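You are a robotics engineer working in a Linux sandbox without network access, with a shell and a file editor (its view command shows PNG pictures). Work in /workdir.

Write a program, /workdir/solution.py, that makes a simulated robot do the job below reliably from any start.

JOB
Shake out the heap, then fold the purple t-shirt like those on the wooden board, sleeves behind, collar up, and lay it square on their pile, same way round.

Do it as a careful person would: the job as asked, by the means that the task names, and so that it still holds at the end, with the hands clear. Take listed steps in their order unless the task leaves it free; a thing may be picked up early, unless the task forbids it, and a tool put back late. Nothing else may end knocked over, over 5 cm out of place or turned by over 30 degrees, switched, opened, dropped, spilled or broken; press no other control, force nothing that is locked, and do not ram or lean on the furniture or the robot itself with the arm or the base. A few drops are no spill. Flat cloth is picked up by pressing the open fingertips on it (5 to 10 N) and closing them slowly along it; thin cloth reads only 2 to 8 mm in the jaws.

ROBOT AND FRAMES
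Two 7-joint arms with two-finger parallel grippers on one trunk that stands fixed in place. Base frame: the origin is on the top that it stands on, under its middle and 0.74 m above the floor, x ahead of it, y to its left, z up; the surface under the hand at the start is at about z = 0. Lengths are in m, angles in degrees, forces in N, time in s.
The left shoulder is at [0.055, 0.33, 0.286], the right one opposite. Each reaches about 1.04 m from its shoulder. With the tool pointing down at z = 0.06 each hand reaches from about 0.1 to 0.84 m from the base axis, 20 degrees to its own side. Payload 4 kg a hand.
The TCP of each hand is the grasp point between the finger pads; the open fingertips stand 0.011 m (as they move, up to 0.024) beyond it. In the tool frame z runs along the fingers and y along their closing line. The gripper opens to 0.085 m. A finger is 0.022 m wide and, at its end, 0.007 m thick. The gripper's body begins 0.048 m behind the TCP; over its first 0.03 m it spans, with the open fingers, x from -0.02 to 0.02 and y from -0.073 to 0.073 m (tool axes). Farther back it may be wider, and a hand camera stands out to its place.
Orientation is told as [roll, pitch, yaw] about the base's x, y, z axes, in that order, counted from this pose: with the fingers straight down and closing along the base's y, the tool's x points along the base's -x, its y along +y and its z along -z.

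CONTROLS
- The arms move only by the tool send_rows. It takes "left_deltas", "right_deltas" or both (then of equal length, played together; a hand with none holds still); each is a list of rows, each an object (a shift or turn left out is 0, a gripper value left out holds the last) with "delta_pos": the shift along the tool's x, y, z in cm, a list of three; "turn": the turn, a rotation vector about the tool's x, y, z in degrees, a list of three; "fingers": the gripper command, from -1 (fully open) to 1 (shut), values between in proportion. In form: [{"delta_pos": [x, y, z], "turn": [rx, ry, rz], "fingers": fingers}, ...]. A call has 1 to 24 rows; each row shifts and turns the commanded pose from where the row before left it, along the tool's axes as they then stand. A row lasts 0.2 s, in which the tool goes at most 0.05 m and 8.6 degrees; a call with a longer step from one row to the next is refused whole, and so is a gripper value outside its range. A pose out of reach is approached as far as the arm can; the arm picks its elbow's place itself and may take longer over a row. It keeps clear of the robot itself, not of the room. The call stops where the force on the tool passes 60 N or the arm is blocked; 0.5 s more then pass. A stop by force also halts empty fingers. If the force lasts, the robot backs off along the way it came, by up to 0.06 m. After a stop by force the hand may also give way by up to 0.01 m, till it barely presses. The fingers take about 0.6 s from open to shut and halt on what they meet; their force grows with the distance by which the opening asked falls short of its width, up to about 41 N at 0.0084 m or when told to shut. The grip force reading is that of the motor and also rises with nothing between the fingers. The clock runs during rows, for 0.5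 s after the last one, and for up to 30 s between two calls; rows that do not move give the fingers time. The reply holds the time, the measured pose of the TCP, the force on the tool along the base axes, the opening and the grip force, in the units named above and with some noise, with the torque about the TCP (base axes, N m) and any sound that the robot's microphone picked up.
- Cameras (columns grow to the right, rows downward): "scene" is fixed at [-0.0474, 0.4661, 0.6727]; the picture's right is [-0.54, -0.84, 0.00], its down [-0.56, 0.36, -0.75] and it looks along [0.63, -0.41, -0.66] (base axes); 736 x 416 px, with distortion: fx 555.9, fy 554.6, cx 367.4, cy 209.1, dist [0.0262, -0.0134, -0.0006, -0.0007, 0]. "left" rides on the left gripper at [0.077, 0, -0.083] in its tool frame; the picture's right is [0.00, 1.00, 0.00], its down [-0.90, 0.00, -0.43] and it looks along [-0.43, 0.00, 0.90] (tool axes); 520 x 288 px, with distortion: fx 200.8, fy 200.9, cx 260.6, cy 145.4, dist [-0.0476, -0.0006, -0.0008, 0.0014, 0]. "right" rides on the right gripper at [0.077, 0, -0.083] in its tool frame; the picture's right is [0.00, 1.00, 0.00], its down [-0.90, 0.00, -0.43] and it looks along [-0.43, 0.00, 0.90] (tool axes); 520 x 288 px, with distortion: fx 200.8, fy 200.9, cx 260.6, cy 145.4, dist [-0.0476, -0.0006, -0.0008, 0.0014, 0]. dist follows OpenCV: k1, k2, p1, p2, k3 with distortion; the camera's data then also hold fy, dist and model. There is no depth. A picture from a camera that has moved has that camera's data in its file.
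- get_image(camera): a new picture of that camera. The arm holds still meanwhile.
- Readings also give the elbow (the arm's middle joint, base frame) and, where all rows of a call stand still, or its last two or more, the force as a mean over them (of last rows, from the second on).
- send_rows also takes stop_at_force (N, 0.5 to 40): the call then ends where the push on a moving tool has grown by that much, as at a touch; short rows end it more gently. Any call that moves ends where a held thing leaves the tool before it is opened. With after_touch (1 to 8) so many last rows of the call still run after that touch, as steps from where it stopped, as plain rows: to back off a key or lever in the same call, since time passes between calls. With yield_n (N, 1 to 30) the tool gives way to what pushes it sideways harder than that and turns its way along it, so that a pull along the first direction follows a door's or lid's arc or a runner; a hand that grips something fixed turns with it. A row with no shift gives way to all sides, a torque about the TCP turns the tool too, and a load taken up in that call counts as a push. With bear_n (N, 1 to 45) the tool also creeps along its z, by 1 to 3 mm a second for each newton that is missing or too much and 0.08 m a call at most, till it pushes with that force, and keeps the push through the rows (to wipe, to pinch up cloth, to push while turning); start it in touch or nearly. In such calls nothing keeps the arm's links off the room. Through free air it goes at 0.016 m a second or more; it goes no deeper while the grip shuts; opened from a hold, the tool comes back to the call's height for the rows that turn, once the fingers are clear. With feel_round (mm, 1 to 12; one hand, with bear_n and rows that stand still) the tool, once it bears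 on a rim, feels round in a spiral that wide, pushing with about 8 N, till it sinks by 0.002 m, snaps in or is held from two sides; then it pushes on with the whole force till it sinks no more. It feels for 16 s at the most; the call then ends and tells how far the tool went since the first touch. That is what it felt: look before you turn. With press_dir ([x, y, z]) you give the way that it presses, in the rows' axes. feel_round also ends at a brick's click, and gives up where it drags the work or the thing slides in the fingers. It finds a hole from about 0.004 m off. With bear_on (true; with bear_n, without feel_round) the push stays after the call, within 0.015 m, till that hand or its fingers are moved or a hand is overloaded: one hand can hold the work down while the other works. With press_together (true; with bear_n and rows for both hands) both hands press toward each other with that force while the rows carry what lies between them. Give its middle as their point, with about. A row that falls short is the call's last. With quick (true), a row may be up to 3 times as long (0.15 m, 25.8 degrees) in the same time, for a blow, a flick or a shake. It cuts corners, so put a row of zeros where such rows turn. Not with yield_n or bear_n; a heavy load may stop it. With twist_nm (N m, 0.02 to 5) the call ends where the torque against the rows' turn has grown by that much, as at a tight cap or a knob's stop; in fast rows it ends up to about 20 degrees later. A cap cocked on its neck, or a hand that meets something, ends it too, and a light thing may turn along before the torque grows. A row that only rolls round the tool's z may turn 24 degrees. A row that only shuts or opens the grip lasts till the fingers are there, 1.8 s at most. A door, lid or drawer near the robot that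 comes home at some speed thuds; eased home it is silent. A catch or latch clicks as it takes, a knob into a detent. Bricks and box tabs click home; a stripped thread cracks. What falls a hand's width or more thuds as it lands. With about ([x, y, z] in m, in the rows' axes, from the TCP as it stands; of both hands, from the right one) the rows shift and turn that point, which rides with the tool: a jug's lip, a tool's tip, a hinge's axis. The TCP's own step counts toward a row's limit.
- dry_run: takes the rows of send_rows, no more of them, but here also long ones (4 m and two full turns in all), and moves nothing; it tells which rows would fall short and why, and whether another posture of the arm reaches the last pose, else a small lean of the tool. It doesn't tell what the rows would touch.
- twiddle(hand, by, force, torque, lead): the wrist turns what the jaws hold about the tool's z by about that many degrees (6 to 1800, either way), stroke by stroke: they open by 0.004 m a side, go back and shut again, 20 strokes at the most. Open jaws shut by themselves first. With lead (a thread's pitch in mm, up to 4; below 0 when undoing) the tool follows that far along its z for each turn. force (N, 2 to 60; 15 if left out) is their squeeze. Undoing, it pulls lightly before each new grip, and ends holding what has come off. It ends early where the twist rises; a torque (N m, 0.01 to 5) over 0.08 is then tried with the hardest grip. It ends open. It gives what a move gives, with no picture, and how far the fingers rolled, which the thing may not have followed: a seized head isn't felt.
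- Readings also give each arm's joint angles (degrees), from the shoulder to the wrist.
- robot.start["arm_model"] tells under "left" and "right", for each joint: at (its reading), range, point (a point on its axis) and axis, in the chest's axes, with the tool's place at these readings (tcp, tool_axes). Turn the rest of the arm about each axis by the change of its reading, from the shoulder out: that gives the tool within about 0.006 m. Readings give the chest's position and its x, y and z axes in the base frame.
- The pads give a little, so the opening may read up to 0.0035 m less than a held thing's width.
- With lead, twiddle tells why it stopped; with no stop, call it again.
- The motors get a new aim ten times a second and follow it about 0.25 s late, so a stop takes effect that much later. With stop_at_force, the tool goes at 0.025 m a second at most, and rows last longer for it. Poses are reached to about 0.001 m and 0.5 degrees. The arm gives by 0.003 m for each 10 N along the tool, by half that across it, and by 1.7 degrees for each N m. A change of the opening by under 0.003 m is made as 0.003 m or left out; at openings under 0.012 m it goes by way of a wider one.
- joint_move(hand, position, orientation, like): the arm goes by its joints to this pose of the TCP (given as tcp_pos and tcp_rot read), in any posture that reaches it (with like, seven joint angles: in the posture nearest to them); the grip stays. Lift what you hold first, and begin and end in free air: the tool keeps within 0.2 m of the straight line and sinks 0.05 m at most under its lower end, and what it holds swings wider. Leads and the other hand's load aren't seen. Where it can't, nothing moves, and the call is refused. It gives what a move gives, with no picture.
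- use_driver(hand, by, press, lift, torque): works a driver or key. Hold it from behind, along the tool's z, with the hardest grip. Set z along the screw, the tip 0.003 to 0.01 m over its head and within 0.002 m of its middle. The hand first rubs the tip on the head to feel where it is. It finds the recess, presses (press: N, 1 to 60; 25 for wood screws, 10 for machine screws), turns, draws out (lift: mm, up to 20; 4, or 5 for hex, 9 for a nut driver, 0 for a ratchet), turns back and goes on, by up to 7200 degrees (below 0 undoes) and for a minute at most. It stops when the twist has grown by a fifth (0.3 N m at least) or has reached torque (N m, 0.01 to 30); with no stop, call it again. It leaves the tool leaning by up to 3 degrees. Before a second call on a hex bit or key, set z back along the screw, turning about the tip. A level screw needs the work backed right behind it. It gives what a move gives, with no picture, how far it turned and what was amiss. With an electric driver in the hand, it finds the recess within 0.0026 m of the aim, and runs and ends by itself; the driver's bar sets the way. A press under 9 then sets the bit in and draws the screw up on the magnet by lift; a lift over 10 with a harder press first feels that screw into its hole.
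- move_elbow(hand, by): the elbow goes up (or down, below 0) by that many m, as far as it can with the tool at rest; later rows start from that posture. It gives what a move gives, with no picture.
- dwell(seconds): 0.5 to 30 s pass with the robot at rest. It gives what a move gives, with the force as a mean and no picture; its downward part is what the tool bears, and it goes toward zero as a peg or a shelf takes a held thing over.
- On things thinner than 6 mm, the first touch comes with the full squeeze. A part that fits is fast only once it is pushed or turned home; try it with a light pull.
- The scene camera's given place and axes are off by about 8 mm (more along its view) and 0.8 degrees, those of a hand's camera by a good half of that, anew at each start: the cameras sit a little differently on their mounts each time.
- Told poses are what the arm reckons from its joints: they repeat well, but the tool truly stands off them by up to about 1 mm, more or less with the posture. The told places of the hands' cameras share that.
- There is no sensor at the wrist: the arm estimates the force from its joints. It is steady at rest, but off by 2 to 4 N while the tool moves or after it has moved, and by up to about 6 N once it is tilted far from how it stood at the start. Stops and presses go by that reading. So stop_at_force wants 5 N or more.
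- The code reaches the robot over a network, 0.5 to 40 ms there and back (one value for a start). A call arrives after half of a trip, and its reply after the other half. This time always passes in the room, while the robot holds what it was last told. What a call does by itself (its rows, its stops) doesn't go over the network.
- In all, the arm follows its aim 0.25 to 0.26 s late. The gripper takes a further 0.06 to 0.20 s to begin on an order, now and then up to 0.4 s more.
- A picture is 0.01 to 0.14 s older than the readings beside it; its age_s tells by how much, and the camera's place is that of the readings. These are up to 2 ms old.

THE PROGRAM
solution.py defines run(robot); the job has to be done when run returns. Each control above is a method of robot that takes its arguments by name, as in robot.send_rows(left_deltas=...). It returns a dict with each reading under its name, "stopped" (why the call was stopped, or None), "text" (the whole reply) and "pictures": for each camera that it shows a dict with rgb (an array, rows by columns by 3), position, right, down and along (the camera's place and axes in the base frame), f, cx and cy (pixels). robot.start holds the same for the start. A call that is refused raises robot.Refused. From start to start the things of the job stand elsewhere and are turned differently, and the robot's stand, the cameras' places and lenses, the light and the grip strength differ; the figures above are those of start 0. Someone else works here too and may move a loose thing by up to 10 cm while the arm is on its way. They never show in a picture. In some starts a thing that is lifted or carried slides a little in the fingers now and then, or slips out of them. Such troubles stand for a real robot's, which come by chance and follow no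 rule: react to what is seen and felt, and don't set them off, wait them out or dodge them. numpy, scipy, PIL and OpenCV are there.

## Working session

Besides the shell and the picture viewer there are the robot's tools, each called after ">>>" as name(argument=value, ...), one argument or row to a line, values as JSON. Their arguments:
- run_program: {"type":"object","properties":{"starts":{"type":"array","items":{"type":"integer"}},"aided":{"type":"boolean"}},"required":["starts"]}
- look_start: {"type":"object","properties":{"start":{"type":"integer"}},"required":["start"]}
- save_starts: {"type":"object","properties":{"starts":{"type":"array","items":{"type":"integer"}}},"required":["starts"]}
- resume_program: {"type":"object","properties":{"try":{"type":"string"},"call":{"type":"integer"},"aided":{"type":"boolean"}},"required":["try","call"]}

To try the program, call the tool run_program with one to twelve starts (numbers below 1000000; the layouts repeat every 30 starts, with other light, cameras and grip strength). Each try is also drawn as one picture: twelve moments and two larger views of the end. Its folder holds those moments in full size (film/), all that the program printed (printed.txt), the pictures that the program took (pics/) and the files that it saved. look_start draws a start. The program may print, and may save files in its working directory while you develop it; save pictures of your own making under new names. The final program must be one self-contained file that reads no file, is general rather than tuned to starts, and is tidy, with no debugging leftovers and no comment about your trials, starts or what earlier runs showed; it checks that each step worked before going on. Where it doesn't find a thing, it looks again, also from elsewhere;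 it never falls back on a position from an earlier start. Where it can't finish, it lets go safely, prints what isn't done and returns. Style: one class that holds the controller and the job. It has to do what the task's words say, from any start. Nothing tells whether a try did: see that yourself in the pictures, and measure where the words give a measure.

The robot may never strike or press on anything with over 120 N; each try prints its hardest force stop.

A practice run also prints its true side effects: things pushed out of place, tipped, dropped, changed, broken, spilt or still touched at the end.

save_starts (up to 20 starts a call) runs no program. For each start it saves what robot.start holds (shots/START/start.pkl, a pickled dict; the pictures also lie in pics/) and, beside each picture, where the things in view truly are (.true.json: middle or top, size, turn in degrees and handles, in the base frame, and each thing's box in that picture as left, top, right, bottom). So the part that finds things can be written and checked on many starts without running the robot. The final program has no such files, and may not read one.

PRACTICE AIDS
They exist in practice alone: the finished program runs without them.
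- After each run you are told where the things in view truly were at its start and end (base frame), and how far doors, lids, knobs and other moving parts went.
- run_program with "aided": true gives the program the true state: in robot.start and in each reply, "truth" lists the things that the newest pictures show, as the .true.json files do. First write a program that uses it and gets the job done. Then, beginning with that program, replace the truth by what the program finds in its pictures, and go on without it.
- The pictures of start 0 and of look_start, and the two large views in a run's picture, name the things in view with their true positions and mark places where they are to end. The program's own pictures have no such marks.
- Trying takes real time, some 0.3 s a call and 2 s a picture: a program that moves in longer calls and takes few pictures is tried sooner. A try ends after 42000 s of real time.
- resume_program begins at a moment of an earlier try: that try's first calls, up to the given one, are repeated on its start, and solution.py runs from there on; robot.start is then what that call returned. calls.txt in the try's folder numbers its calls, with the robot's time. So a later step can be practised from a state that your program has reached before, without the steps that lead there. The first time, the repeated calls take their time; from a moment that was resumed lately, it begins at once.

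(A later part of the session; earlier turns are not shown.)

```bash
cd /workdir && cat src/20_move.py src/30_see.py
```

```text
    # ---------------------------------------------------------------- motion

    def joints(self, hand):
        return np.array(self.reading[hand + "_joint angles"], float)

    def pose(self, hand):
        R = Rotation.from_euler("xyz", self.reading[hand + "_tcp_rot"], degrees=True).as_matrix()
        R = self.to_table @ R @ TOOL_AT_REST
        return self.to_table @ self.reading[hand + "_tcp_pos"] + TIP * R[:, 2], R

    def holds(self, hand, least=THINNEST):
        return least < self.reading[hand + "_grip_width"] < THICKEST

    def send(self, rows, openings=None, **options):
        """Send one pose a row for each hand, with openings (one, or one a row). True if all ran."""
        for first in range(0, len(next(iter(rows.values()))), MAX_ROWS):
            deltas = {}
            for hand, poses in rows.items():
                deltas[hand + "_deltas"] = chunk = []
                for i, (p, R) in list(enumerate(poses))[first:first + MAX_ROWS]:
                    p0, R0 = self.aim[hand]
                    shift = p - p0 - TIP * (R - R0)[:, 2]
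                    chunk.append({"delta_pos": (100 * R0.T @ shift).tolist(),
                                  "turn": turn_of(R0.T @ R).tolist()})
                    if openings and hand in openings:
                        opening = np.broadcast_to(openings[hand], len(poses))[i]
                        chunk[-1]["fingers"] = float(np.clip(1 - 2 * opening / FULL_OPENING, -1, 1))
                    self.aim[hand] = p, R
            try:
                self.reading = self.robot.send_rows(**deltas, **options)
            except self.robot.Refused as refusal:
                self.reading = {**self.reading, "stopped": str(refusal)}
            if self.reading["stopped"] or "out of reach" in self.reading["text"]:
                self.aim.update({hand: self.pose(hand) for hand in rows})
                return False
        return True

    def check(self, all_ran):
        if not all_ran:
            raise Setback("a move was cut short: %s" % (self.reading["stopped"] or "out of reach"))
        if not all(self.holds(hand) for hand in self.holders):
            raise Setback("the shirt has slipped")

    def move(self, poses, speed=0.22, spin=40.0, ease=0.0, least=0.0, openings=None):
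        """Take hands through poses in step; ease is the time to get up to speed, least each leg's."""
        knots = {h: [self.aim[h]] + list(path) for h, path in poses.items()}
        legs = {h: [(b[0] - a[0], turn_of(b[1] @ a[1].T)) for a, b in zip(path, path[1:])]
                for h, path in knots.items()}
        lasts = np.max([[max(np.linalg.norm(d) / speed, np.linalg.norm(w) / spin, 1e-4)
                         for d, w in path] for path in legs.values()], 0)
        lasts = np.maximum(lasts, least)
        times = np.r_[0, np.cumsum(lasts)]
        pace = np.convolve(np.ones(int(np.ceil(times[-1] / ROW_TIME))),
                           np.ones(1 + int(round(ease / ROW_TIME))))
        rows = {h: [] for h in poses}
        for time in np.cumsum(pace) / pace.sum() * times[-1]:
            k = min(np.searchsorted(times, time) - 1, len(lasts) - 1)
            share = (time - times[k]) / lasts[k]
            for h in poses:
                (p, R), (d, w) = knots[h][k], legs[h][k]
                rows[h].append((p + d * share, turn(w * share) @ R))
        self.check(self.send(rows, openings, **({"quick": True} if speed > 0.225 or spin > 42 else {})))

    def play(self, stages=None, speed=0.35, spin=80.0, ease=0.2, openings=None):
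        """Run the next stages of the route (or all), mending it where the arms have strayed."""
        Q, tracks, counts = self.route
        left = sum(counts[:stages])
        while left:
            now = np.hstack([self.joints(hand) for hand in HANDS])
            if self.rehearse(Q, tracks) > 0.9:
                Q, _, flaw = self.refine(Q, tracks, 3.0)
                if flaw > 1.15:
                    raise (Setback if self.holders else Miss)("the arms have strayed from their way")
            dense = np.vstack([now, subdivided(np.vstack([now, Q[:left]]), 2)])
            poses = {hand: self.forward(hand, q)[:2] for hand, q in zip(HANDS, np.hsplit(dense, 2))}
            lasts = [np.abs(np.diff(dense, axis=0)).max(1) / JOINT_SPEED]
            for P, R in poses.values():
                lasts += [np.linalg.norm(np.diff(P, axis=0), axis=1) / speed,
                          np.linalg.norm(turn_of(R[1:] @ R[:-1].transpose(0, 2, 1)), axis=1) / spin]
            lasts = np.max(lasts, 0)
            calls = np.ceil(lasts.sum() / (MAX_ROWS * ROW_TIME - ease - 0.7))
            count = np.abs(lasts.cumsum()[1::2] - lasts.sum() / calls).argmin() + 1
            self.move({hand: list(zip(P, R))[1:2 * count + 1] for hand, (P, R) in poses.items()},
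                      speed, spin, ease, lasts[:2 * count], openings)
            Q, tracks, left = Q[count:], later(tracks, count), left - count
        self.route = Q, tracks, counts[stages:]

    def shake(self, times):
        """Run the next stage of the route quickly to and fro, and at last to its end."""
        Q, tracks, (count, *counts) = self.route
        now = np.hstack([self.joints(hand) for hand in HANDS])
        path = now + (Q[count - 1] - now) * np.array([0.5, 1, 0.5, 0] * times + [0.4, 0.8, 1])[:, None]
        self.check(self.send({hand: list(zip(*self.forward(hand, q)[:2]))
                              for hand, q in zip(HANDS, np.hsplit(path, 2))}, quick=True))
        self.route = Q[count:], later(tracks, count), counts

    def go(self, *stages, flips=(), **options):
        self.plan(stages, flips)
        self.play(**options)

    def keep(self, hand):
        """The goal of a hand that holds cloth about where it is."""
        return Goal(*self.aim[hand], 0.02, 30, 30, 30, self.aim[hand][0][2])

    def pinch(self, places, opening):
        """Press the open fingertips of hands down on places, and shut them slowly along the cloth."""
        widths = opening * np.array([1, 1, 1, 1, 1, 0.75, 0.5, 0.25, 0, 0, 0])
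        rises = np.r_[0.018, 0.01, np.zeros(9)]
        poses = {}
        for hand, place in places.items():
            R = self.aim[hand][1]
            R = frame(np.cross(R[:, 0], at(R[:, 1], 0)), np.cross(at(R[:, 1], 0), R[:, 2]))
            lowest = place + (0.001 + 0.009 * abs(R[2, 0])) * UP
            poses[hand] = [(lowest + rise * UP + R[:, 2] * tip_setback(w), R @ turn(0.7 * (i % 2) * UP))
                           for i, (rise, w) in enumerate(zip(rises, np.r_[opening, widths[:-1]]))]
        self.send(poses, {hand: widths for hand in places})

    def let_go(self, hands, opening=0.03):
        self.holders -= set(hands)
        self.send({hand: [(self.aim[hand][0] + 2e-4 * (i % 2) * UP, self.aim[hand][1]) for i in range(3)]
                   for hand in hands}, {hand: opening for hand in hands})

    def draw_back(self, hands, way=0 * UP):
        """Let go, slide the fingers out from under the cloth and lift them."""
        self.let_go(hands, 0.025)
        self.move({hand: [(self.aim[hand][0] + way + rise * UP, self.aim[hand][1]) for rise in (0.005, 0.07)]
                   for hand in hands}, 0.15)

    # ---------------------------------------------------------------- vision

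    def mount_error(self, hand):
        """How far a hand's camera sits off its told place, from where it sees the open fingers."""
        picture, (tip, R) = self.robot.start["pictures"][hand], self.pose(hand)
        shade = np.log(cv2.GaussianBlur(picture["rgb"].max(2).astype(np.float32), (0, 0), 1) + 10)

        def rim(grown):
            half, end = 0.011 + grown, -0.013 + grown
            points = [(x, 0.0436, z) for x in (-half, half) for z in np.linspace(-0.046, -0.017, 8)]
            points += [(x, 0.0436, end) for x in np.linspace(-0.006, 0.006, 8)]
            points += [(0.011, y, end) for y in np.linspace(0.0445, 0.049, 4)]
            return tip + np.vstack([points, np.multiply(points, [1, -1, 1])]) @ R.T

        axes, error = np.array([picture[k] for k in ("right", "down", "along")]), np.zeros(3)
        for step, n in ((0.002, 9), (0.0004, 5)):
            trials = error + step * np.mgrid[-n:n + 1, -n:n + 1, -n:n + 1].reshape(3, -1).T
            outside, inside = (sample(picture, shade, rim(grown) - (trials @ axes)[:, None])
                               for grown in (0.0012, -0.0012))
            error = trials[np.nansum(np.clip(outside - inside, -0.3, 0.3), 1).argmax()]
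        return error

    def free_pixels(self, hand):
        """The pixels of a hand's camera that the open fingers do not cover."""
        picture, (tip, R) = self.picture(hand, self.robot.start), self.pose(hand)
        ways = rays(picture, np.dstack(np.indices(picture["rgb"].shape[:2])[::-1])) @ R
        origin, free = (picture["position"] - tip) @ R, True
        for x in np.linspace(-0.012, 0.02, 9):
            _, y, z = np.moveaxis(origin + ways * (x - origin[0]) / np.minimum(ways[..., :1], -1e-3), 2, 0)
            finger = (z < -0.011 - 5 * below(0.012, x)) & (abs(y) > 0.041) & (abs(y) < 0.049 - 0.3 * z)
            free &= ~finger & (z > -0.07)
        return free

    def picture(self, hand, reply=None):
        """A picture of a hand's camera, with the camera's true place and its axes in the table's frame."""
        picture = (reply or self.robot.get_image(camera=hand))["pictures"][hand]
        axes = {k: self.to_table @ picture[k] for k in ("right", "down", "along")}
        position = self.to_table @ picture["position"] + self.mount_errors[hand] @ list(axes.values())
        return {**picture, **axes, "position": position, "hand": hand}

    def find_corner(self):
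        """The table's frame and the walls, from where the wood's colour ends in two lines."""
        pictures = [self.picture(hand, self.robot.start) for hand in HANDS]
        warmth = []
        for picture in pictures:
            rgb = cv2.GaussianBlur(picture["rgb"].astype(np.float32), (0, 0), 1) + 2
            hidden = ndimage.binary_dilation(purple(picture) | (rgb.max(2) < 55), iterations=4)
            warmth.append(np.where(hidden, np.nan, np.log(rgb[..., 0] / rgb[..., 2])))
        across, along = np.arange(0.25, 0.9, 0.002), np.arange(-0.35, 0.9, 0.006)
        found = []
        for angle in np.arange(33.0, 58.0):
            axes, edges = turn(angle * UP), []
            for normal, side in (axes[:2], axes[1::-1]):
                points = across[:, None, None] * normal + along[:, None] * side
                maps = [sample(p, w, points) for p, w in zip(pictures, warmth)]
                drop = sum(np.clip(np.nan_to_num(m[:-6] - m[6:]), -0.15, 0.15).sum(1) for m in maps)
                edges.append((drop.max(), across[3 + drop.argmax()]))
            found.append((edges[0][0] + edges[1][0], angle, edges[0][1], edges[1][1]))
        _, angle, *walls = max(found)
        return turn(angle * UP), np.array(walls)

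    def shape(self, pictures, colour=purple, z=0.003, area=WORK_SIDE):
        """The largest patch of a colour, seen as lying at a height within an area, or None.
        Where pictures overlap, the nearer camera counts."""
        low, high = area[0], np.minimum(area[1], self.walls)
        x, y = np.meshgrid(np.arange(low[0], high[0], CELL), np.arange(low[1], high[1], CELL))
        places = np.dstack([x, y, np.full_like(x, z)])
        votes, voters = np.moveaxis(sum(
            np.nan_to_num(sample(p, np.dstack([colour(p) & self.free[p["hand"]], self.free[p["hand"]]]), places))
            / np.linalg.norm(places - p["position"], axis=2, keepdims=True) ** 8 for p in pictures), 2, 0)
        coloured = ndimage.gaussian_filter(votes / (voters + 1e-6), 1) > 0.5
        labels, count = ndimage.label(cv2.morphologyEx(coloured.astype(np.uint8), cv2.MORPH_CLOSE, disc(0.008)))
        sizes = np.bincount(labels.ravel())[1:]
        if count == 0 or sizes.max() * CELL ** 2 < 0.002:
            return None
        mask = ndimage.binary_fill_holes(labels == sizes.argmax() + 1)
        cells = max(cv2.findContours(mask.astype(np.uint8), cv2.RETR_EXTERNAL, cv2.CHAIN_APPROX_NONE)[0],
                    key=len)[::-1, 0]
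        line = ndimage.gaussian_filter1d(places[cells[:, 1], cells[:, 0]], 1.5, axis=0, mode="wrap")
        line = resampled(np.vstack([line, line[:1]]), CELL)
        hidden = ndimage.binary_dilation(voters == 0, iterations=3, border_value=1)
        i, j = np.round((line[:, :2] - low) / CELL).astype(int).T
        other = ndimage.binary_erosion(mask, iterations=10) & ~coloured & ~hidden
        return Shape(places[mask], line, ~hidden[j, i], places[other])

    def seen_close(self, hand, place, shape):
        """A place on the shirt, set right by what the hand sees of the outline from just above it."""
        close = self.shape([self.picture(hand)], z=shape.line[0, 2], area=(place[:2] - 0.15, place[:2] + 0.15))
        near = close and close.line[close.plain & (np.linalg.norm(close.line - place, axis=1) < 0.07)]
        if close and len(near) > 15:
            shifts = 0.0015 * np.mgrid[-13:14, -13:14, 0:1].reshape(3, -1).T
            gaps = np.minimum(KDTree(shape.line).query(near - shifts[:, None])[0], 0.01).mean(1)
            best = (gaps + 0.04 * np.linalg.norm(shifts, axis=1)).argmin()
            if gaps[best] < 0.007:
                return place + shifts[best]
        raise Miss("the shirt is not where it was seen")

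    @staticmethod
    def bends(shape, reach):
        """At each point of an outline: how far it turns within reach, and the way out of the shape."""
        n = int(reach / CELL)
        before = unit(shape.line - np.roll(shape.line, n, 0))
        after = unit(np.roll(shape.line, -n, 0) - shape.line)
        angle = np.degrees(np.arctan2(np.cross(before, after)[:, 2], (before * after).sum(1)))
        return angle, -left_of(unit(before + after))

    def find_hem(self, shape):
        """The corners, each with its way out, of a near straight edge toward the robot that is as
        long as the hem; or None."""
        angle, outward = self.bends(shape, 0.04)
        a, b = ((shape.line @ toward(way) + angle / 4000).argmax() for way in (183, 272))
        edge = np.roll(shape.line, -a, 0)[:(b - a) % len(angle) + 1] - shape.line[a]
        if (0.39 < np.linalg.norm(edge[-1]) < 0.51 and np.abs(edge @ left_of(unit(edge[-1]))).max() < 0.065
                and all(35 < angle[i] < 130 and shape.plain[i] for i in (a, b))):
            return [(shape.line[i], outward[i]) for i in (a, b)]
        return None

    @staticmethod
    def edge(shape, p, way):
        """Where a line from p leaves a shape for good."""
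        spokes = shape.line - p
        near = np.abs(spokes @ left_of(way)) < 0.012
        if not near.any():
            raise Setback("the shirt does not lie as it was laid")
        return p + way * (spokes[near] @ way).max()

    @staticmethod
    def find_print(shape, up):
        """The middle of the print across the shirt's chest and its way up (near to up), or None."""
        if len(shape.marks) * CELL ** 2 < 0.0025:
            return None
        across = np.linalg.eigh(np.cov(shape.marks.T))[1][:, -1]
        return at(shape.marks.mean(0), 0), left_of(across) * np.sign(left_of(across) @ up)

    def find_tip(self, shape, way=None):
        """The end that sticks out most (or farthest one way), and its way out."""
        angle, outward = self.bends(shape, 0.05)
        spokes = shape.line - shape.cells.mean(0)
        score = angle / 4000 + (np.linalg.norm(spokes, axis=1) if way is None else spokes @ way)
        i = np.where(shape.plain & (shape.line[:, :2] < self.walls - 0.05).all(1), score, -9).argmax()
        return shape.line[i], outward[i]

    @staticmethod
    def measure_packet(shape):
        """The rectangle round a folded shirt; the collar is at the end whose corners are cut off."""
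        line = shape.line
        axes = [toward(a) for a in np.arange(0, 180, 0.25)]
        up = min(axes, key=lambda u: np.ptp(line @ u) * np.ptp(line @ left_of(u)) * (1 + 0.01 * np.ptp(line @ left_of(u))))
        along, across = line @ up, line @ left_of(up)
        middle = up * (along.max() + along.min()) / 2 + left_of(up) * (across.max() + across.min()) / 2
        if (shape.cells.mean(0) - middle - 0.002 * X) @ up > 0:
            up = -up
        return Packet(at(middle, line[0, 2]), up, np.ptp(along), np.ptp(across))
```

```bash
cd /workdir && cat src/40_job.py dev/j.py dev/e15.py dev/b.sh dev/ed.py dev/f.sh dev/fake.py
```

```text
    # ---------------------------------------------------------------- handling

    def lane(self, x, z):
        """A place on the line along the left wall on which the shirt is folded."""
        return np.array([x, min(self.walls[1] - 0.285, 0.31), z])

    @staticmethod
    def holding(p, line, shift=0.02, slack=60.0, lean=0.0, lean_to=45.0):
        """The goal of a hand that holds cloth whose plane has the azimuth line."""
        return Goal(np.array(p, float), down(line, lean, lean_to), shift, slack, slack, slack, p[2])

    def spread(self, ahead, span, z, shift=0.012):
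        """The goals of both hands as they hold the shirt across the corner, as wide as there is room."""
        far, middle = (at(self.walls - 0.08, 0) @ toward(a) for a in (45, 135))
        ahead = min(ahead, far - 0.13)
        lefts = np.clip(np.clip(0.8 * middle, -0.05, 0.04) + np.array([span, -span]) / 2,
                        middle - far + ahead, middle + far - ahead)
        return {hand: self.holding(ahead * toward(45) + left * toward(135) + z * UP, 135, shift, 45,
                                   np.interp(z, [0.3, 0.7], [0, 50])) for hand, left in zip(HANDS, lefts)}

    def along_lane(self, span, path):
        """The stages that take an edge, held across the lane, through places (x, z, tolerance)."""
        return [{hand: self.holding(self.lane(x, z) + side * span / 2 * Y, 90, shift, 30 + 30 * z, 70 * z, 0)
                 for hand, side in zip(HANDS, (1, -1))} for x, z, shift in path]

    def look(self, views, **options):
        """The shape in the pictures of hands, each taken from a place with the picture's top toward
        an azimuth, and so that the fingers leave free what lies below."""
        goals = {hand: self.keep(hand) for hand in self.holders}
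        for hand, (place, top) in views.items():
            pose = looking(place, place - UP - 0.15 * toward(top), toward(top))
            goals[hand] = Goal(*pose, 0.025, 20, 10, 7, 0.0, True)
        self.go(goals, openings=dict.fromkeys(views, FULL_OPENING))
        return self.shape([self.picture(hand) for hand in views], **options)

    def survey(self, views=WHOLE_VIEW, z=0.003):
        """The shirt in the corner, as seen from above."""
        shape = self.look(views, z=z)
        if shape is None:
            raise Setback("the shirt is not on the table in the corner")
        return shape

    def take(self, spots, then, shape=None, opening=0.05, spin=10.0):
        """Pinch the cloth at spots (for each hand a place and the azimuth of the pinched ridge), with
        the route planned on through the stages that follow. Spots on a shape get a second, close look."""
        waiting = {hand: self.keep(hand) for hand in self.holders}
        stages = [{**waiting, **{hand: Goal(p + rise * UP, down(ridge), 0.001, spin, 1, 15 + spin, 0.0, free)
                                 for hand, (p, ridge) in spots.items()}}
                  for rise, free in ((0.09, True), (0.03, False))]
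        self.plan(stages + then, tuple(spots))
        places = {hand: p for hand, (p, _) in spots.items()}
        if shape:
            self.play(1, openings=dict.fromkeys(spots, FULL_OPENING))
            places = {hand: self.seen_close(hand, p, shape) for hand, p in places.items()}
        self.play(1 if shape else 2, openings=dict.fromkeys(spots, opening))
        self.pinch(places, opening)
        if not all(self.holds(hand, 2 * THINNEST) for hand in spots):
            self.draw_back(spots)
            raise Miss("a pinch caught no cloth")
        self.holders |= set(spots)

    @staticmethod
    def insist(step, *arguments):
        """Do a step; where it misses, it looks and tries again."""
        for _ in range(2):
            try:
                return step(*arguments)
            except Miss as miss:
                print("Trying again:", miss)
        return step(*arguments)

    @staticmethod
    def by_side(spots):
        """Two spots dealt out to the hands."""
        return dict(zip(HANDS, sorted(spots, key=lambda spot: spot[0] @ toward(-60))))

    # ---------------------------------------------------------------- shaking out

    def hang_by_tip(self):
        """Lift the shirt by a tip, shake it, and draw it so that its lowest end trails on the table."""
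        lift = [self.holding((0.2, 0.26, 0.4), 105, 0.05, 90),
                self.holding((0.15, 0.26, 0.855), 105, 0.012, 60, 80, 105),
                self.holding((0.13, 0.34, 0.885), 105, 0.012, 60, 80, 105)]
        drag = [self.holding(p, 105, 0.015, 60, lean, 100) for p, lean in (
            ((0.05, 0.33, 0.81), 75), ((0.2, 0.28, 0.73), 65), ((0.33, 0.21, 0.65), 60),
            ((0.41, 0.16, 0.58), 55))]
        stages = [{"right": goal} for goal in lift + drag]
        if self.holders:
            self.plan([{"right": self.keep("right")._replace(free=True)}] + stages)
            self.play(1)
        else:
            middle = np.clip(self.survey().cells.mean(0)[:2], 0.04, self.walls - 0.15)
            shape = self.survey({"right": (at(middle, 0.55), 80)})
            tip, way = self.find_tip(shape, self.sleeve_side)
            stages[0]["right"] = lift[0]._replace(R=down(azimuth(way)))
            self.take({"right": (at(tip - 0.015 * way, 0), azimuth(way))}, stages, shape, 0.06)
        self.play(2)
        self.shake(3)
        self.play(speed=0.22, ease=0.4)

    def spread_by_end(self, way, height, lay):
        """Take the trailing end with the left hand, shake the shirt out between both hands and lay it."""
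        shape = self.survey(END_VIEW)
        tip, way = self.find_tip(shape, way)
        if np.linalg.norm(tip - self.aim["right"][0]) < 0.44:
            raise Miss("no far end of the shirt trails on the table")
        lift = [self.spread(0.26, 0.54, 0.4, 0.04), self.spread(0.25, 0.59, height + 0.015),
                self.spread(0.175, 0.59, height - 0.015)]
        self.take({"left": (at(tip - 0.014 * way, 0), azimuth(way))}, lift + lay, shape, spin=20)
        self.play(2)
        self.shake(2)
        self.play(speed=0.22, ease=0.4)
        self.let_go(["left"])

    def shake_out(self):
        """From a heap to the shirt laid down by both sleeves, its hem in the open.

        Hung by a sleeve, the far corner of the hem is lowest; hung by these two, the other sleeve.
        """
        side = min(self.walls[1] - 0.08, 0.5)
        by_corner = [self.spread(0.15, 0.6, 0.58)] + [
            {"left": self.holding((x, side, z), line, 0.02, 60, 30, line - 90),
             "right": self.holding((right_x, side - span, right_z), line, 0.03, 60, 30, line - 90)}
            for x, z, right_x, span, right_z, line in ((0.08, 0.5, 0.38, 0.42, 0.52, 125),
                                                       (0.25, 0.37, 0.41, 0.45, 0.44, 110),
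                                                       (self.walls[0] - 0.12, 0.16, 0.42, 0.42, 0.36, 95))]
        by_sleeves = [self.spread(*stage) for stage in (
            (0.19, 0.58, 0.55), (0.28, 0.58, 0.44), (0.37, 0.55, 0.33), (0.46, 0.45, 0.21), (0.52, 0.4, 0.1))]
        for _ in range(3):
            self.insist(self.hang_by_tip)
            self.insist(self.spread_by_end, toward(155), 0.64, by_corner)
            try:
                self.insist(self.spread_by_end, toward(190), 0.66, by_sleeves)
            except Miss as miss:
                print("Shaking again:", miss)
                continue
            shape = self.survey(HEM_VIEW)
            if self.find_hem(shape):
                self.let_go(["right"])
                self.sleeve_side = toward(-20)
                if self.find_print(shape, X):
                    self.sleeve_side = toward(110)
                    raise Setback("the shirt lies the wrong way round")
                return
        raise Setback("the hem does not lie open")

    # ---------------------------------------------------------------- folding

    def lay_by_hem(self):
        """Hang the shirt by its hem and lay it face up, its ends tucked so that it fits on the table."""
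        shape, wall = self.survey(HEM_VIEW), self.walls[0]
        corners = self.find_hem(shape)
        if corners is None:
            raise Miss("the hem does not lie open")
        spots = self.by_side([(at(p - 0.02 * way, 0), azimuth(way) + 90) for p, way in corners])
        span = np.clip(np.linalg.norm(spots["left"][0] - spots["right"][0]), 0.425, 0.44)
        lay = self.along_lane(span, [
            (0.23, 0.745, 0.015), (0.16, 0.715, 0.015), (wall - 0.2, 0.7, 0.015), (wall - 0.14, 0.63, 0.01),
            (wall - 0.04, 0.53, 0.005), (wall - 0.04, 0.475, 0.003), (wall - 0.12, 0.435, 0.003),
            (wall - 0.27, 0.3, 0.003), (0.1, 0.655 - wall, 0.012), (0.11, 0.075, 0.014)])
        self.take(spots, [self.spread(0.26, 0.9 * span, 0.4, 0.04)] + lay, shape, spin=20)
        self.sleeve_side = None
        self.play(2)
        self.shake(2)
        self.play(4, speed=0.17, ease=0.4)
        self.play(speed=0.2, ease=0.4)
        self.draw_back(HANDS)

    def fold_in_half(self):
        """Lift the shirt along a line below its print, so that the lower part hangs behind, and lay it."""
        wall = self.walls[0]
        shape = self.survey({"left": (self.lane(wall - 0.2, 0.38), 0)}, 0.004)
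        chest = self.find_print(shape, X)
        if chest is None:
            raise Setback("the shirt's front is not on top")
        up = unit(X + chest[1])
        middle = chest[0] - (FOLDED_LENGTH - PRINT_DEPTH) * up
        ends = [self.edge(shape, middle, way) - 0.028 * way for way in (left_of(up), -left_of(up))]
        span, end = np.linalg.norm(ends[0] - ends[1]), max(wall - 0.43, 0.085)
        if not 0.34 < span < 0.47:
            raise Setback("the shirt does not lie flat")
        self.take(self.by_side([(p, azimuth(up) + 90) for p in ends]), self.along_lane(span + 0.004, [
            (wall - 0.23, 0.2, 0.01), (wall - 0.24, 0.43, 0.008), (wall - 0.19, 0.45, 0.008),
            (wall - 0.04, 0.41, 0.005), (wall - 0.04, 0.35, 0.003), (wall - 0.075, 0.315, 0.003),
            (wall - 0.085, 0.265, 0.003), (end + 0.06, 0.06, 0.003), (end, 0.02, 0.003)]), shape, 0.05, 5)
        self.sleeve_side = toward(-60)
        self.play(2)
        self.shake(2)
        self.play(speed=0.17, ease=0.4)
        self.draw_back(HANDS, -0.015 * X)

    def look_behind(self, middle, colour, z):
        """A shape on the pile's side of the table, as the right hand sees it from above a place."""
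        return self.look({"right": (at(middle + 0.02 * toward(50), 0.56), 230)}, colour=colour, z=z, area=PILE_SIDE)

    def find_pile(self):
        """The top shirt of the pile, looked at till all of its outline is in sight."""
        middle = np.array([-0.04, self.walls[1] - 0.96, 0])
        for step in (-0.1 * Y, 0.15 * X, -0.2 * X, 0.2 * Y):
            shape = self.look_behind(middle, pink, PILE_TOP)
            if shape is None:
                middle = middle + step
                continue
            pile = self.measure_packet(shape)
            if shape.plain.mean() > 0.95 and pile.width > 0.25 and pile.length > 0.32:
                return pile
            middle = pile.middle + 0.3 * step
        raise Setback("the pile is not in plain sight")

    def measure_half(self, leeway):
        """The packet that the half-folded shirt will give, if that will be neat."""
        shape = self.survey({"left": (self.lane(self.walls[0] / 2, 0.53), 0)}, 0.005)
        chest = self.find_print(shape, X)
        if chest is None:
            raise Setback("the shirt's front is not on top")
        a, b = (self.edge(shape, chest[0] + side * FOLDED_WIDTH / 2 * Y, -X) for side in (1, -1))
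        inward = -left_of(unit(a - b))
        up, end = unit(inward + chest[1]), (a + b) / 2
        length = ((shape.line - end) @ up).max()
        left, right = (np.linalg.norm(self.edge(shape, end + 0.04 * up, side * left_of(up)) - end - 0.04 * up)
                       for side in (1, -1))
        faults = [(length - FOLDED_LENGTH) / 0.014, (azimuth(chest[1]) - azimuth(inward)) / 4,
                  (left - right) / 0.04, (left + right - 0.47) / 0.035]
        self.note(faults, skew=azimuth(chest[1]) - azimuth(inward), aside=(right - left) / 2, L=length, W=left + right,
                  print=(chest[0] - end) @ up, bow=((a + b) / 2 - self.edge(shape, chest[0], -X)) @ up)
        if np.abs(faults).max() > leeway:
            raise Setback("the half fold is not neat")
        end = chest[0] - ((chest[0] - end) @ up) * up
        return Packet(end + length / 2 * up, up, length, FOLDED_WIDTH)

    def carry(self, start, span, end, up):
        """The stages that take a lifted ridge from start, over the mast, and lay it down along up at end.

        The arms stand on both sides of the mast, so the right hand has to pass over its top. The lay
        goes across the pile and back, which folds the second side under.
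        """
        def ridge(middle, line, shift, slack, leans):
            return {hand: Goal(middle + side * span / 2 * toward(line), down(line, lean, line + 90),
                               shift, slack, slack, slack, min(0.5, middle[2]), False, beyond)
                    for hand, side, lean, beyond in zip(HANDS, (-1, 1), leans, (0.025, 0.11))}

        line, across = azimuth(up), left_of(up)
        above = end - 0.08 * across - 0.03 * up + 0.53 * UP
        over = [(start + (0, -0.07, 0.25), 0, 0.01, 25, (0, 0)), (start + (0, -0.09, 0.55), 0, 0.03, 60, (-20, 20)),
                ((0.1, 0.14, 0.66), 30, 0.05, 120, (-45, 60)), ((-0.1, 0.07, 0.86), 45, 0.04, 120, (-75, 85)),
                ((-0.21, -0.01, 0.96), 53, 0.03, 120, (-95, 95)), ((-0.29, -0.09, 0.98), 50, 0.02, 120, (-100, 100)),
                ((-0.36, -0.17, 0.94), 46, 0.02, 120, (-100, 100)), ((-0.35, -0.26, 0.85), 42, 0.03, 120, (-95, 95)),
                ((above + (-0.35, -0.28, 0.82)) / 2, 20 + line / 2, 0.05, 120, (-75, 60)),
                (above, line + 8, 0.035, 80, (-60, 0))]
        lay = [(end + back * across + z * UP, line, shift, slack, (-slack, 0)) for back, z, shift, slack in (
            (-0.065, 0.475, 0.008, 60), (-0.17, 0.37, 0.003, 55), (-0.284, 0.259, 0.002, 55),
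            (-0.165, 0.185, 0.002, 45), (-0.06, 0.1, 0.002, 30), (0, 0.02, 0.0015, 20))]
        return [ridge(*stage) for stage in over + lay]

    def fold_onto_pile(self, leeway):
        """Lift the shirt along one side's fold line, so that this side hangs behind, and lay it."""
        packet, pile = self.measure_half(leeway), self.find_pile()
        self.go({"right": Goal(np.array([0.33, 0.08, 0.4]), down(90), 0.03, 30, 20, 20, 0.0, True)})
        stations = np.array([0.028, SHIRT_LENGTH - packet.length - 0.042])
        ends = (packet.middle + packet.width / 2 * left_of(packet.up)
                + (stations - packet.length / 2)[:, None] * packet.up)
        end = (pile.middle + (packet.width / 2 - 0.04) * left_of(pile.up)
               + (stations.mean() - packet.length / 2) * pile.up)
        self.take({hand: (p, azimuth(packet.up)) for hand, p in zip(HANDS, ends)},
                  self.carry(ends.mean(0), np.ptp(stations) - 0.002, end, pile.up), None, 0.075, 5)
        self.play(2, speed=0.18, ease=0.4)
        self.play(8, speed=0.18, spin=40, ease=0.6)
        self.play(3, speed=0.15, ease=0.4)
        self.play(speed=0.15, ease=0.4)
        self.draw_back(HANDS, 0.03 * left_of(pile.up))
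        self.go({"left": Goal(np.array([-0.35, 0, 0.45]), down(0), 0.05, 90, 40, 40, 0.0, True)})
        return pile

    def inspect(self, pile, leeway):
        shape = self.look_behind(pile.middle, purple, PILE_TOP + 0.008)

    def put_down(self):
        """Let go; what a hand still holds is first drawn into the corner, so that its lowest end trails."""
        held = [hand for hand in HANDS if self.holds(hand)][-1:]
        self.holders = set(held)
        self.let_go([hand for hand in HANDS if hand not in held])
        for hand in held:
            self.go({hand: self.holding((0.08, 0.3, 0.65), 105, 0.04, 90, 60, 100)._replace(free=True)},
                    {hand: self.holding((0.2, 0.25, 0.42), 105, 0.03, 90)},
                    {hand: self.holding((0.4, 0.15, 0.12), 105, 0.03, 60)}, speed=0.22)
            self.sleeve_side = toward(165)
            self.draw_back(held)

    def work(self):
        for attempt in range(ROUNDS):
            leeway = 1 + attempt / 5
            try:
                self.shake_out()
                self.insist(self.lay_by_hem)
                self.insist(self.fold_in_half)
                self.inspect(self.insist(self.fold_onto_pile, leeway), leeway)
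                return print("The shirt lies folded on the pile.")
            except Setback as setback:
                print("Starting over:", setback)
                self.put_down()
        print("Not done: the shirt does not lie neatly folded on the pile.")
class Job(Dev):
    def snap(s):
        if not FAKE: s.robot.get_image(camera='scene')
    def shake(s,*a,**k):
        super().shake(*a,**k); s.snap()
    def take(s,spots,*a,**k):
        print('TAKE',{h:(p.round(3).tolist(),round(r)) for h,(p,r) in spots.items()}); super().take(spots,*a,**k)
    def seen_close(s,h,p,sh):
        r=super().seen_close(h,p,sh); print('CLOSE',h,(r-p)[:2]); return r
    def plan(s,*a,**k):
        super().plan(*a,**k)
        if _os.environ.get('V'):
            for i in np.cumsum(s.route[2])-1: print('     ',s.route[0][i].round().astype(int))
    def play(s,*a,**k):
        super().play(*a,**k)
        if not FAKE and s.holders:
            if s.aim['left'][0][1]<-.1: s.picture('left'); s.picture('right')
            elif k.get('ease'): s.snap()
    def note(s,faults,**k): print('HALF',*['%s %.3f'%i for i in k.items()],'fault %.2f'%np.abs(faults).max())
    def find_print(s,sh,up):
        r=super().find_print(sh,up)
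        if r: print('PRINT',r[0],round(azimuth(r[1]),1),'area %.4f'%(len(sh.marks)*CELL**2),np.sqrt(np.abs(np.linalg.eigvalsh(np.cov(sh.marks.T))))[1:].round(4))
        return r
    def find_pile(s):
        r=super().find_pile(); print('PILE',r.middle,azimuth(r.up),r.length,r.width); return r
    def hang_by_tip(s): print('STEP tip'); return super().hang_by_tip()
    def spread_by_end(s,w,*a): print('STEP diag' if w[1]>0 else 'STEP ab'); return super().spread_by_end(w,*a)
    def lay_by_hem(s): print('STEP hem'); return super().lay_by_hem()
    def fold_in_half(s): print('STEP turn'); return super().fold_in_half()
    def fold_onto_pile(s,*a): print('STEP carry'); return super().fold_onto_pile(*a)
    def inspect(s,*a): print('STEP look'); return super().inspect(*a)
    def put_down(s,*a): print('STEP down'); return super().put_down(*a)
if FAKE:
    class Job(Job):
        def holds(s,h,l=0): return True
        def picture(s,h,reply=None): return super().picture(h,reply) if reply else None
        def shape(s,*a,**k): return Shape((s.to_table@s.robot.truth[0]['centre'])[None],None,np.ones(3),None)
        def seen_close(s,h,p,sh): return p
        def find_tip(s,sh,way=None):
            if way is None: return s.to_table@s.robot.truth[0]['own_corners'][2],toward(-10)
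            return (V(.2,.31,0),toward(165)) if way[1]>0 else (V(.19,min(s.walls[1]-.27,.33),0),toward(175))
        def find_hem(s,sh):
            s.hems=getattr(s,'hems',0)+1
            if s.hems<=int(_os.environ.get('NOHEM',0)): return None
            return [(at(g.p,0),toward(225-45*k)) for k,g in zip((1,-1),s.spread(.14+.2*(.685-s.walls[1]),.46,0).values())]
        def find_print(s,sh,up): return None if s.aim['right'][0][2]>.08 and s.aim['right'][0][0]>.3 and not getattr(s,'laid',0) else (s.lane(s.walls[0]-.13,0),X)
        def lay_by_hem(s): super().lay_by_hem(); s.laid=1
        def edge(s,sh,p,w): return p+.235*w
        def measure_half(s,l): s.survey({"left": (s.lane(s.walls[0] / 2, 0.53), 0)}); return Packet(s.lane(max(s.walls[0]-.43,.085)+.15,0),X,.36,FOLDED_WIDTH)
        def inspect(s,pile,l): print('STEP look'); s.look_behind(pile.middle,purple,0)
        def measure_packet(s,sh):
            L=layout(s.robot); pc,pa=pile_of(L) if L in _PILES else (V(-.05,s.walls[1]-.96,.047),(L*7)%35-15)
            return Packet(pc,toward(pa),.35,.28)


ROUNDS=1
def exp(robot):
    c=Job(robot); f=c.measure_half; c.measure_half=lambda l:f(2.5); c.work()
#!/bin/bash
# b.sh            -> final solution ; b.sh dev/eN.py -> dev build
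cd /workdir
if [ $# -eq 0 ]; then cat src/*.py > solution.py; else cat src/[0-8]*.py dev/dbg.py "$@" > solution.py; fi
python3 -c "import ast;ast.parse(open('solution.py').read())"
def sub(f,a,b,n=1):
    s=open(f).read(); assert a in s,(f,a); open(f,'w').write(s.replace(a,b,n))
def cut(f,start,end,new):
    s=open(f).read(); i=s.index(start); j=s.index(end,i) if end else len(s); open(f,'w').write(s[:i]+new+s[j:])
H,P,M,S,J,D='src/00_head.py','src/10_plan.py','src/20_move.py','src/30_see.py','src/40_job.py','dev/j.py'
#!/bin/bash
# f.sh L... : fake-run solution.py, summary (flaw/cost of each plan; cheap plans hidden)
export OMP_NUM_THREADS=1 OPENBLAS_NUM_THREADS=1; cd /workdir
one(){ echo "L$1 $(python3 dev/fake.py $1 2>&1 | awk '/^STEP/{printf " |%s",$2} /plan flaw/{if($5>45||$3>.5){printf " %s/%s",$3,$5; if($7>1)printf "x%s",$7; if(NF>9)printf " [%s %s %s]",$11,$12,$13}} /mended/{if($2>.8)printf " m%s",$2} /^(ERR|NOTE|Start|Trying|Trace)/{printf " %s",$0}' | cut -c1-420)"; }
export -f one; printf '%s\n' "$@" | xargs -P2 -I{} bash -c 'one {}'
# kinematics-only stand-in to check motion plans
import sys,pickle; sys.path.insert(0,'/workdir/dev')
from lib import *
class Fake:
    class Refused(Exception): pass
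    def __init__(s,i=0,q=None):
        s.start=pickle.load(open(f'/workdir/shots/{i}/start.pkl','rb')); s.L=dict(s.start); s.arm={h:Arm(h) for h in HANDS}
        s.start['truth']=json.load(open(f'/workdir/shots/{i}/pics/000_left.true.json'))['things']
        if q:
            for h in q: s.set(h,np.array(q[h],float))
            s.start.update(s.L)
        s.cmd={h:(np.array(s.L[h+'_tcp_pos']),Rm(*s.L[h+'_tcp_rot'])) for h in HANDS}
    def set(s,h,q):
        t,R,_,_=s.arm[h].fk(q); s.L[h+'_tcp_pos']=list(t); s.L[h+'_tcp_rot']=list(rpy(R)); s.L[h+'_joint angles']=list(q)
    def send_rows(s,left_deltas=None,right_deltas=None,**kw):
        s.L=dict(s.L); s.L['text']=''
        for h,rows in (('left',left_deltas),('right',right_deltas)):
            if not rows: continue
            p,R=s.cmd[h]; q=s.L[h+'_joint angles']
            for r in rows:
                k=3 if kw.get('quick') else 1
                assert np.linalg.norm(r['delta_pos'])<=5*k and np.linalg.norm(r['turn'])<=8.6*k,r
                p=p+R@np.array(r['delta_pos'])/100; R=R@Rot.from_rotvec(np.radians(r['turn'])).as_matrix()
                q,ok=s.arm[h].ik(p,R,q)
                if not ok: s.L['text']='out of reach'; p,R=s.arm[h].fk(q)[:2]; break
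            s.cmd[h]=(p,R); s.set(h,q)
        s.L['time_s']=round(s.L['time_s']+.5+.2*len(left_deltas or right_deltas),1)
        return s.L
    def joint_move(s,hand,position,orientation,like=None):
        q,ok=s.arm[hand].ik(np.array(position),Rm(*orientation),like,200)
        s.L=dict(s.L); s.set(hand,q); s.cmd[hand]=s.arm[hand].fk(q)[:2]; return s.L
    def move_elbow(s,**k): return s.L
    def dwell(s,seconds): return s.L
    def get_image(s,camera): return s.start
if __name__=='__main__':
    import os; os.environ['FAKE']='1'
    g={}; exec(open('/workdir/solution.py').read(),g); g['run'](Fake(int(sys.argv[1]),eval(sys.argv[2]) if len(sys.argv)>2 else None))
```

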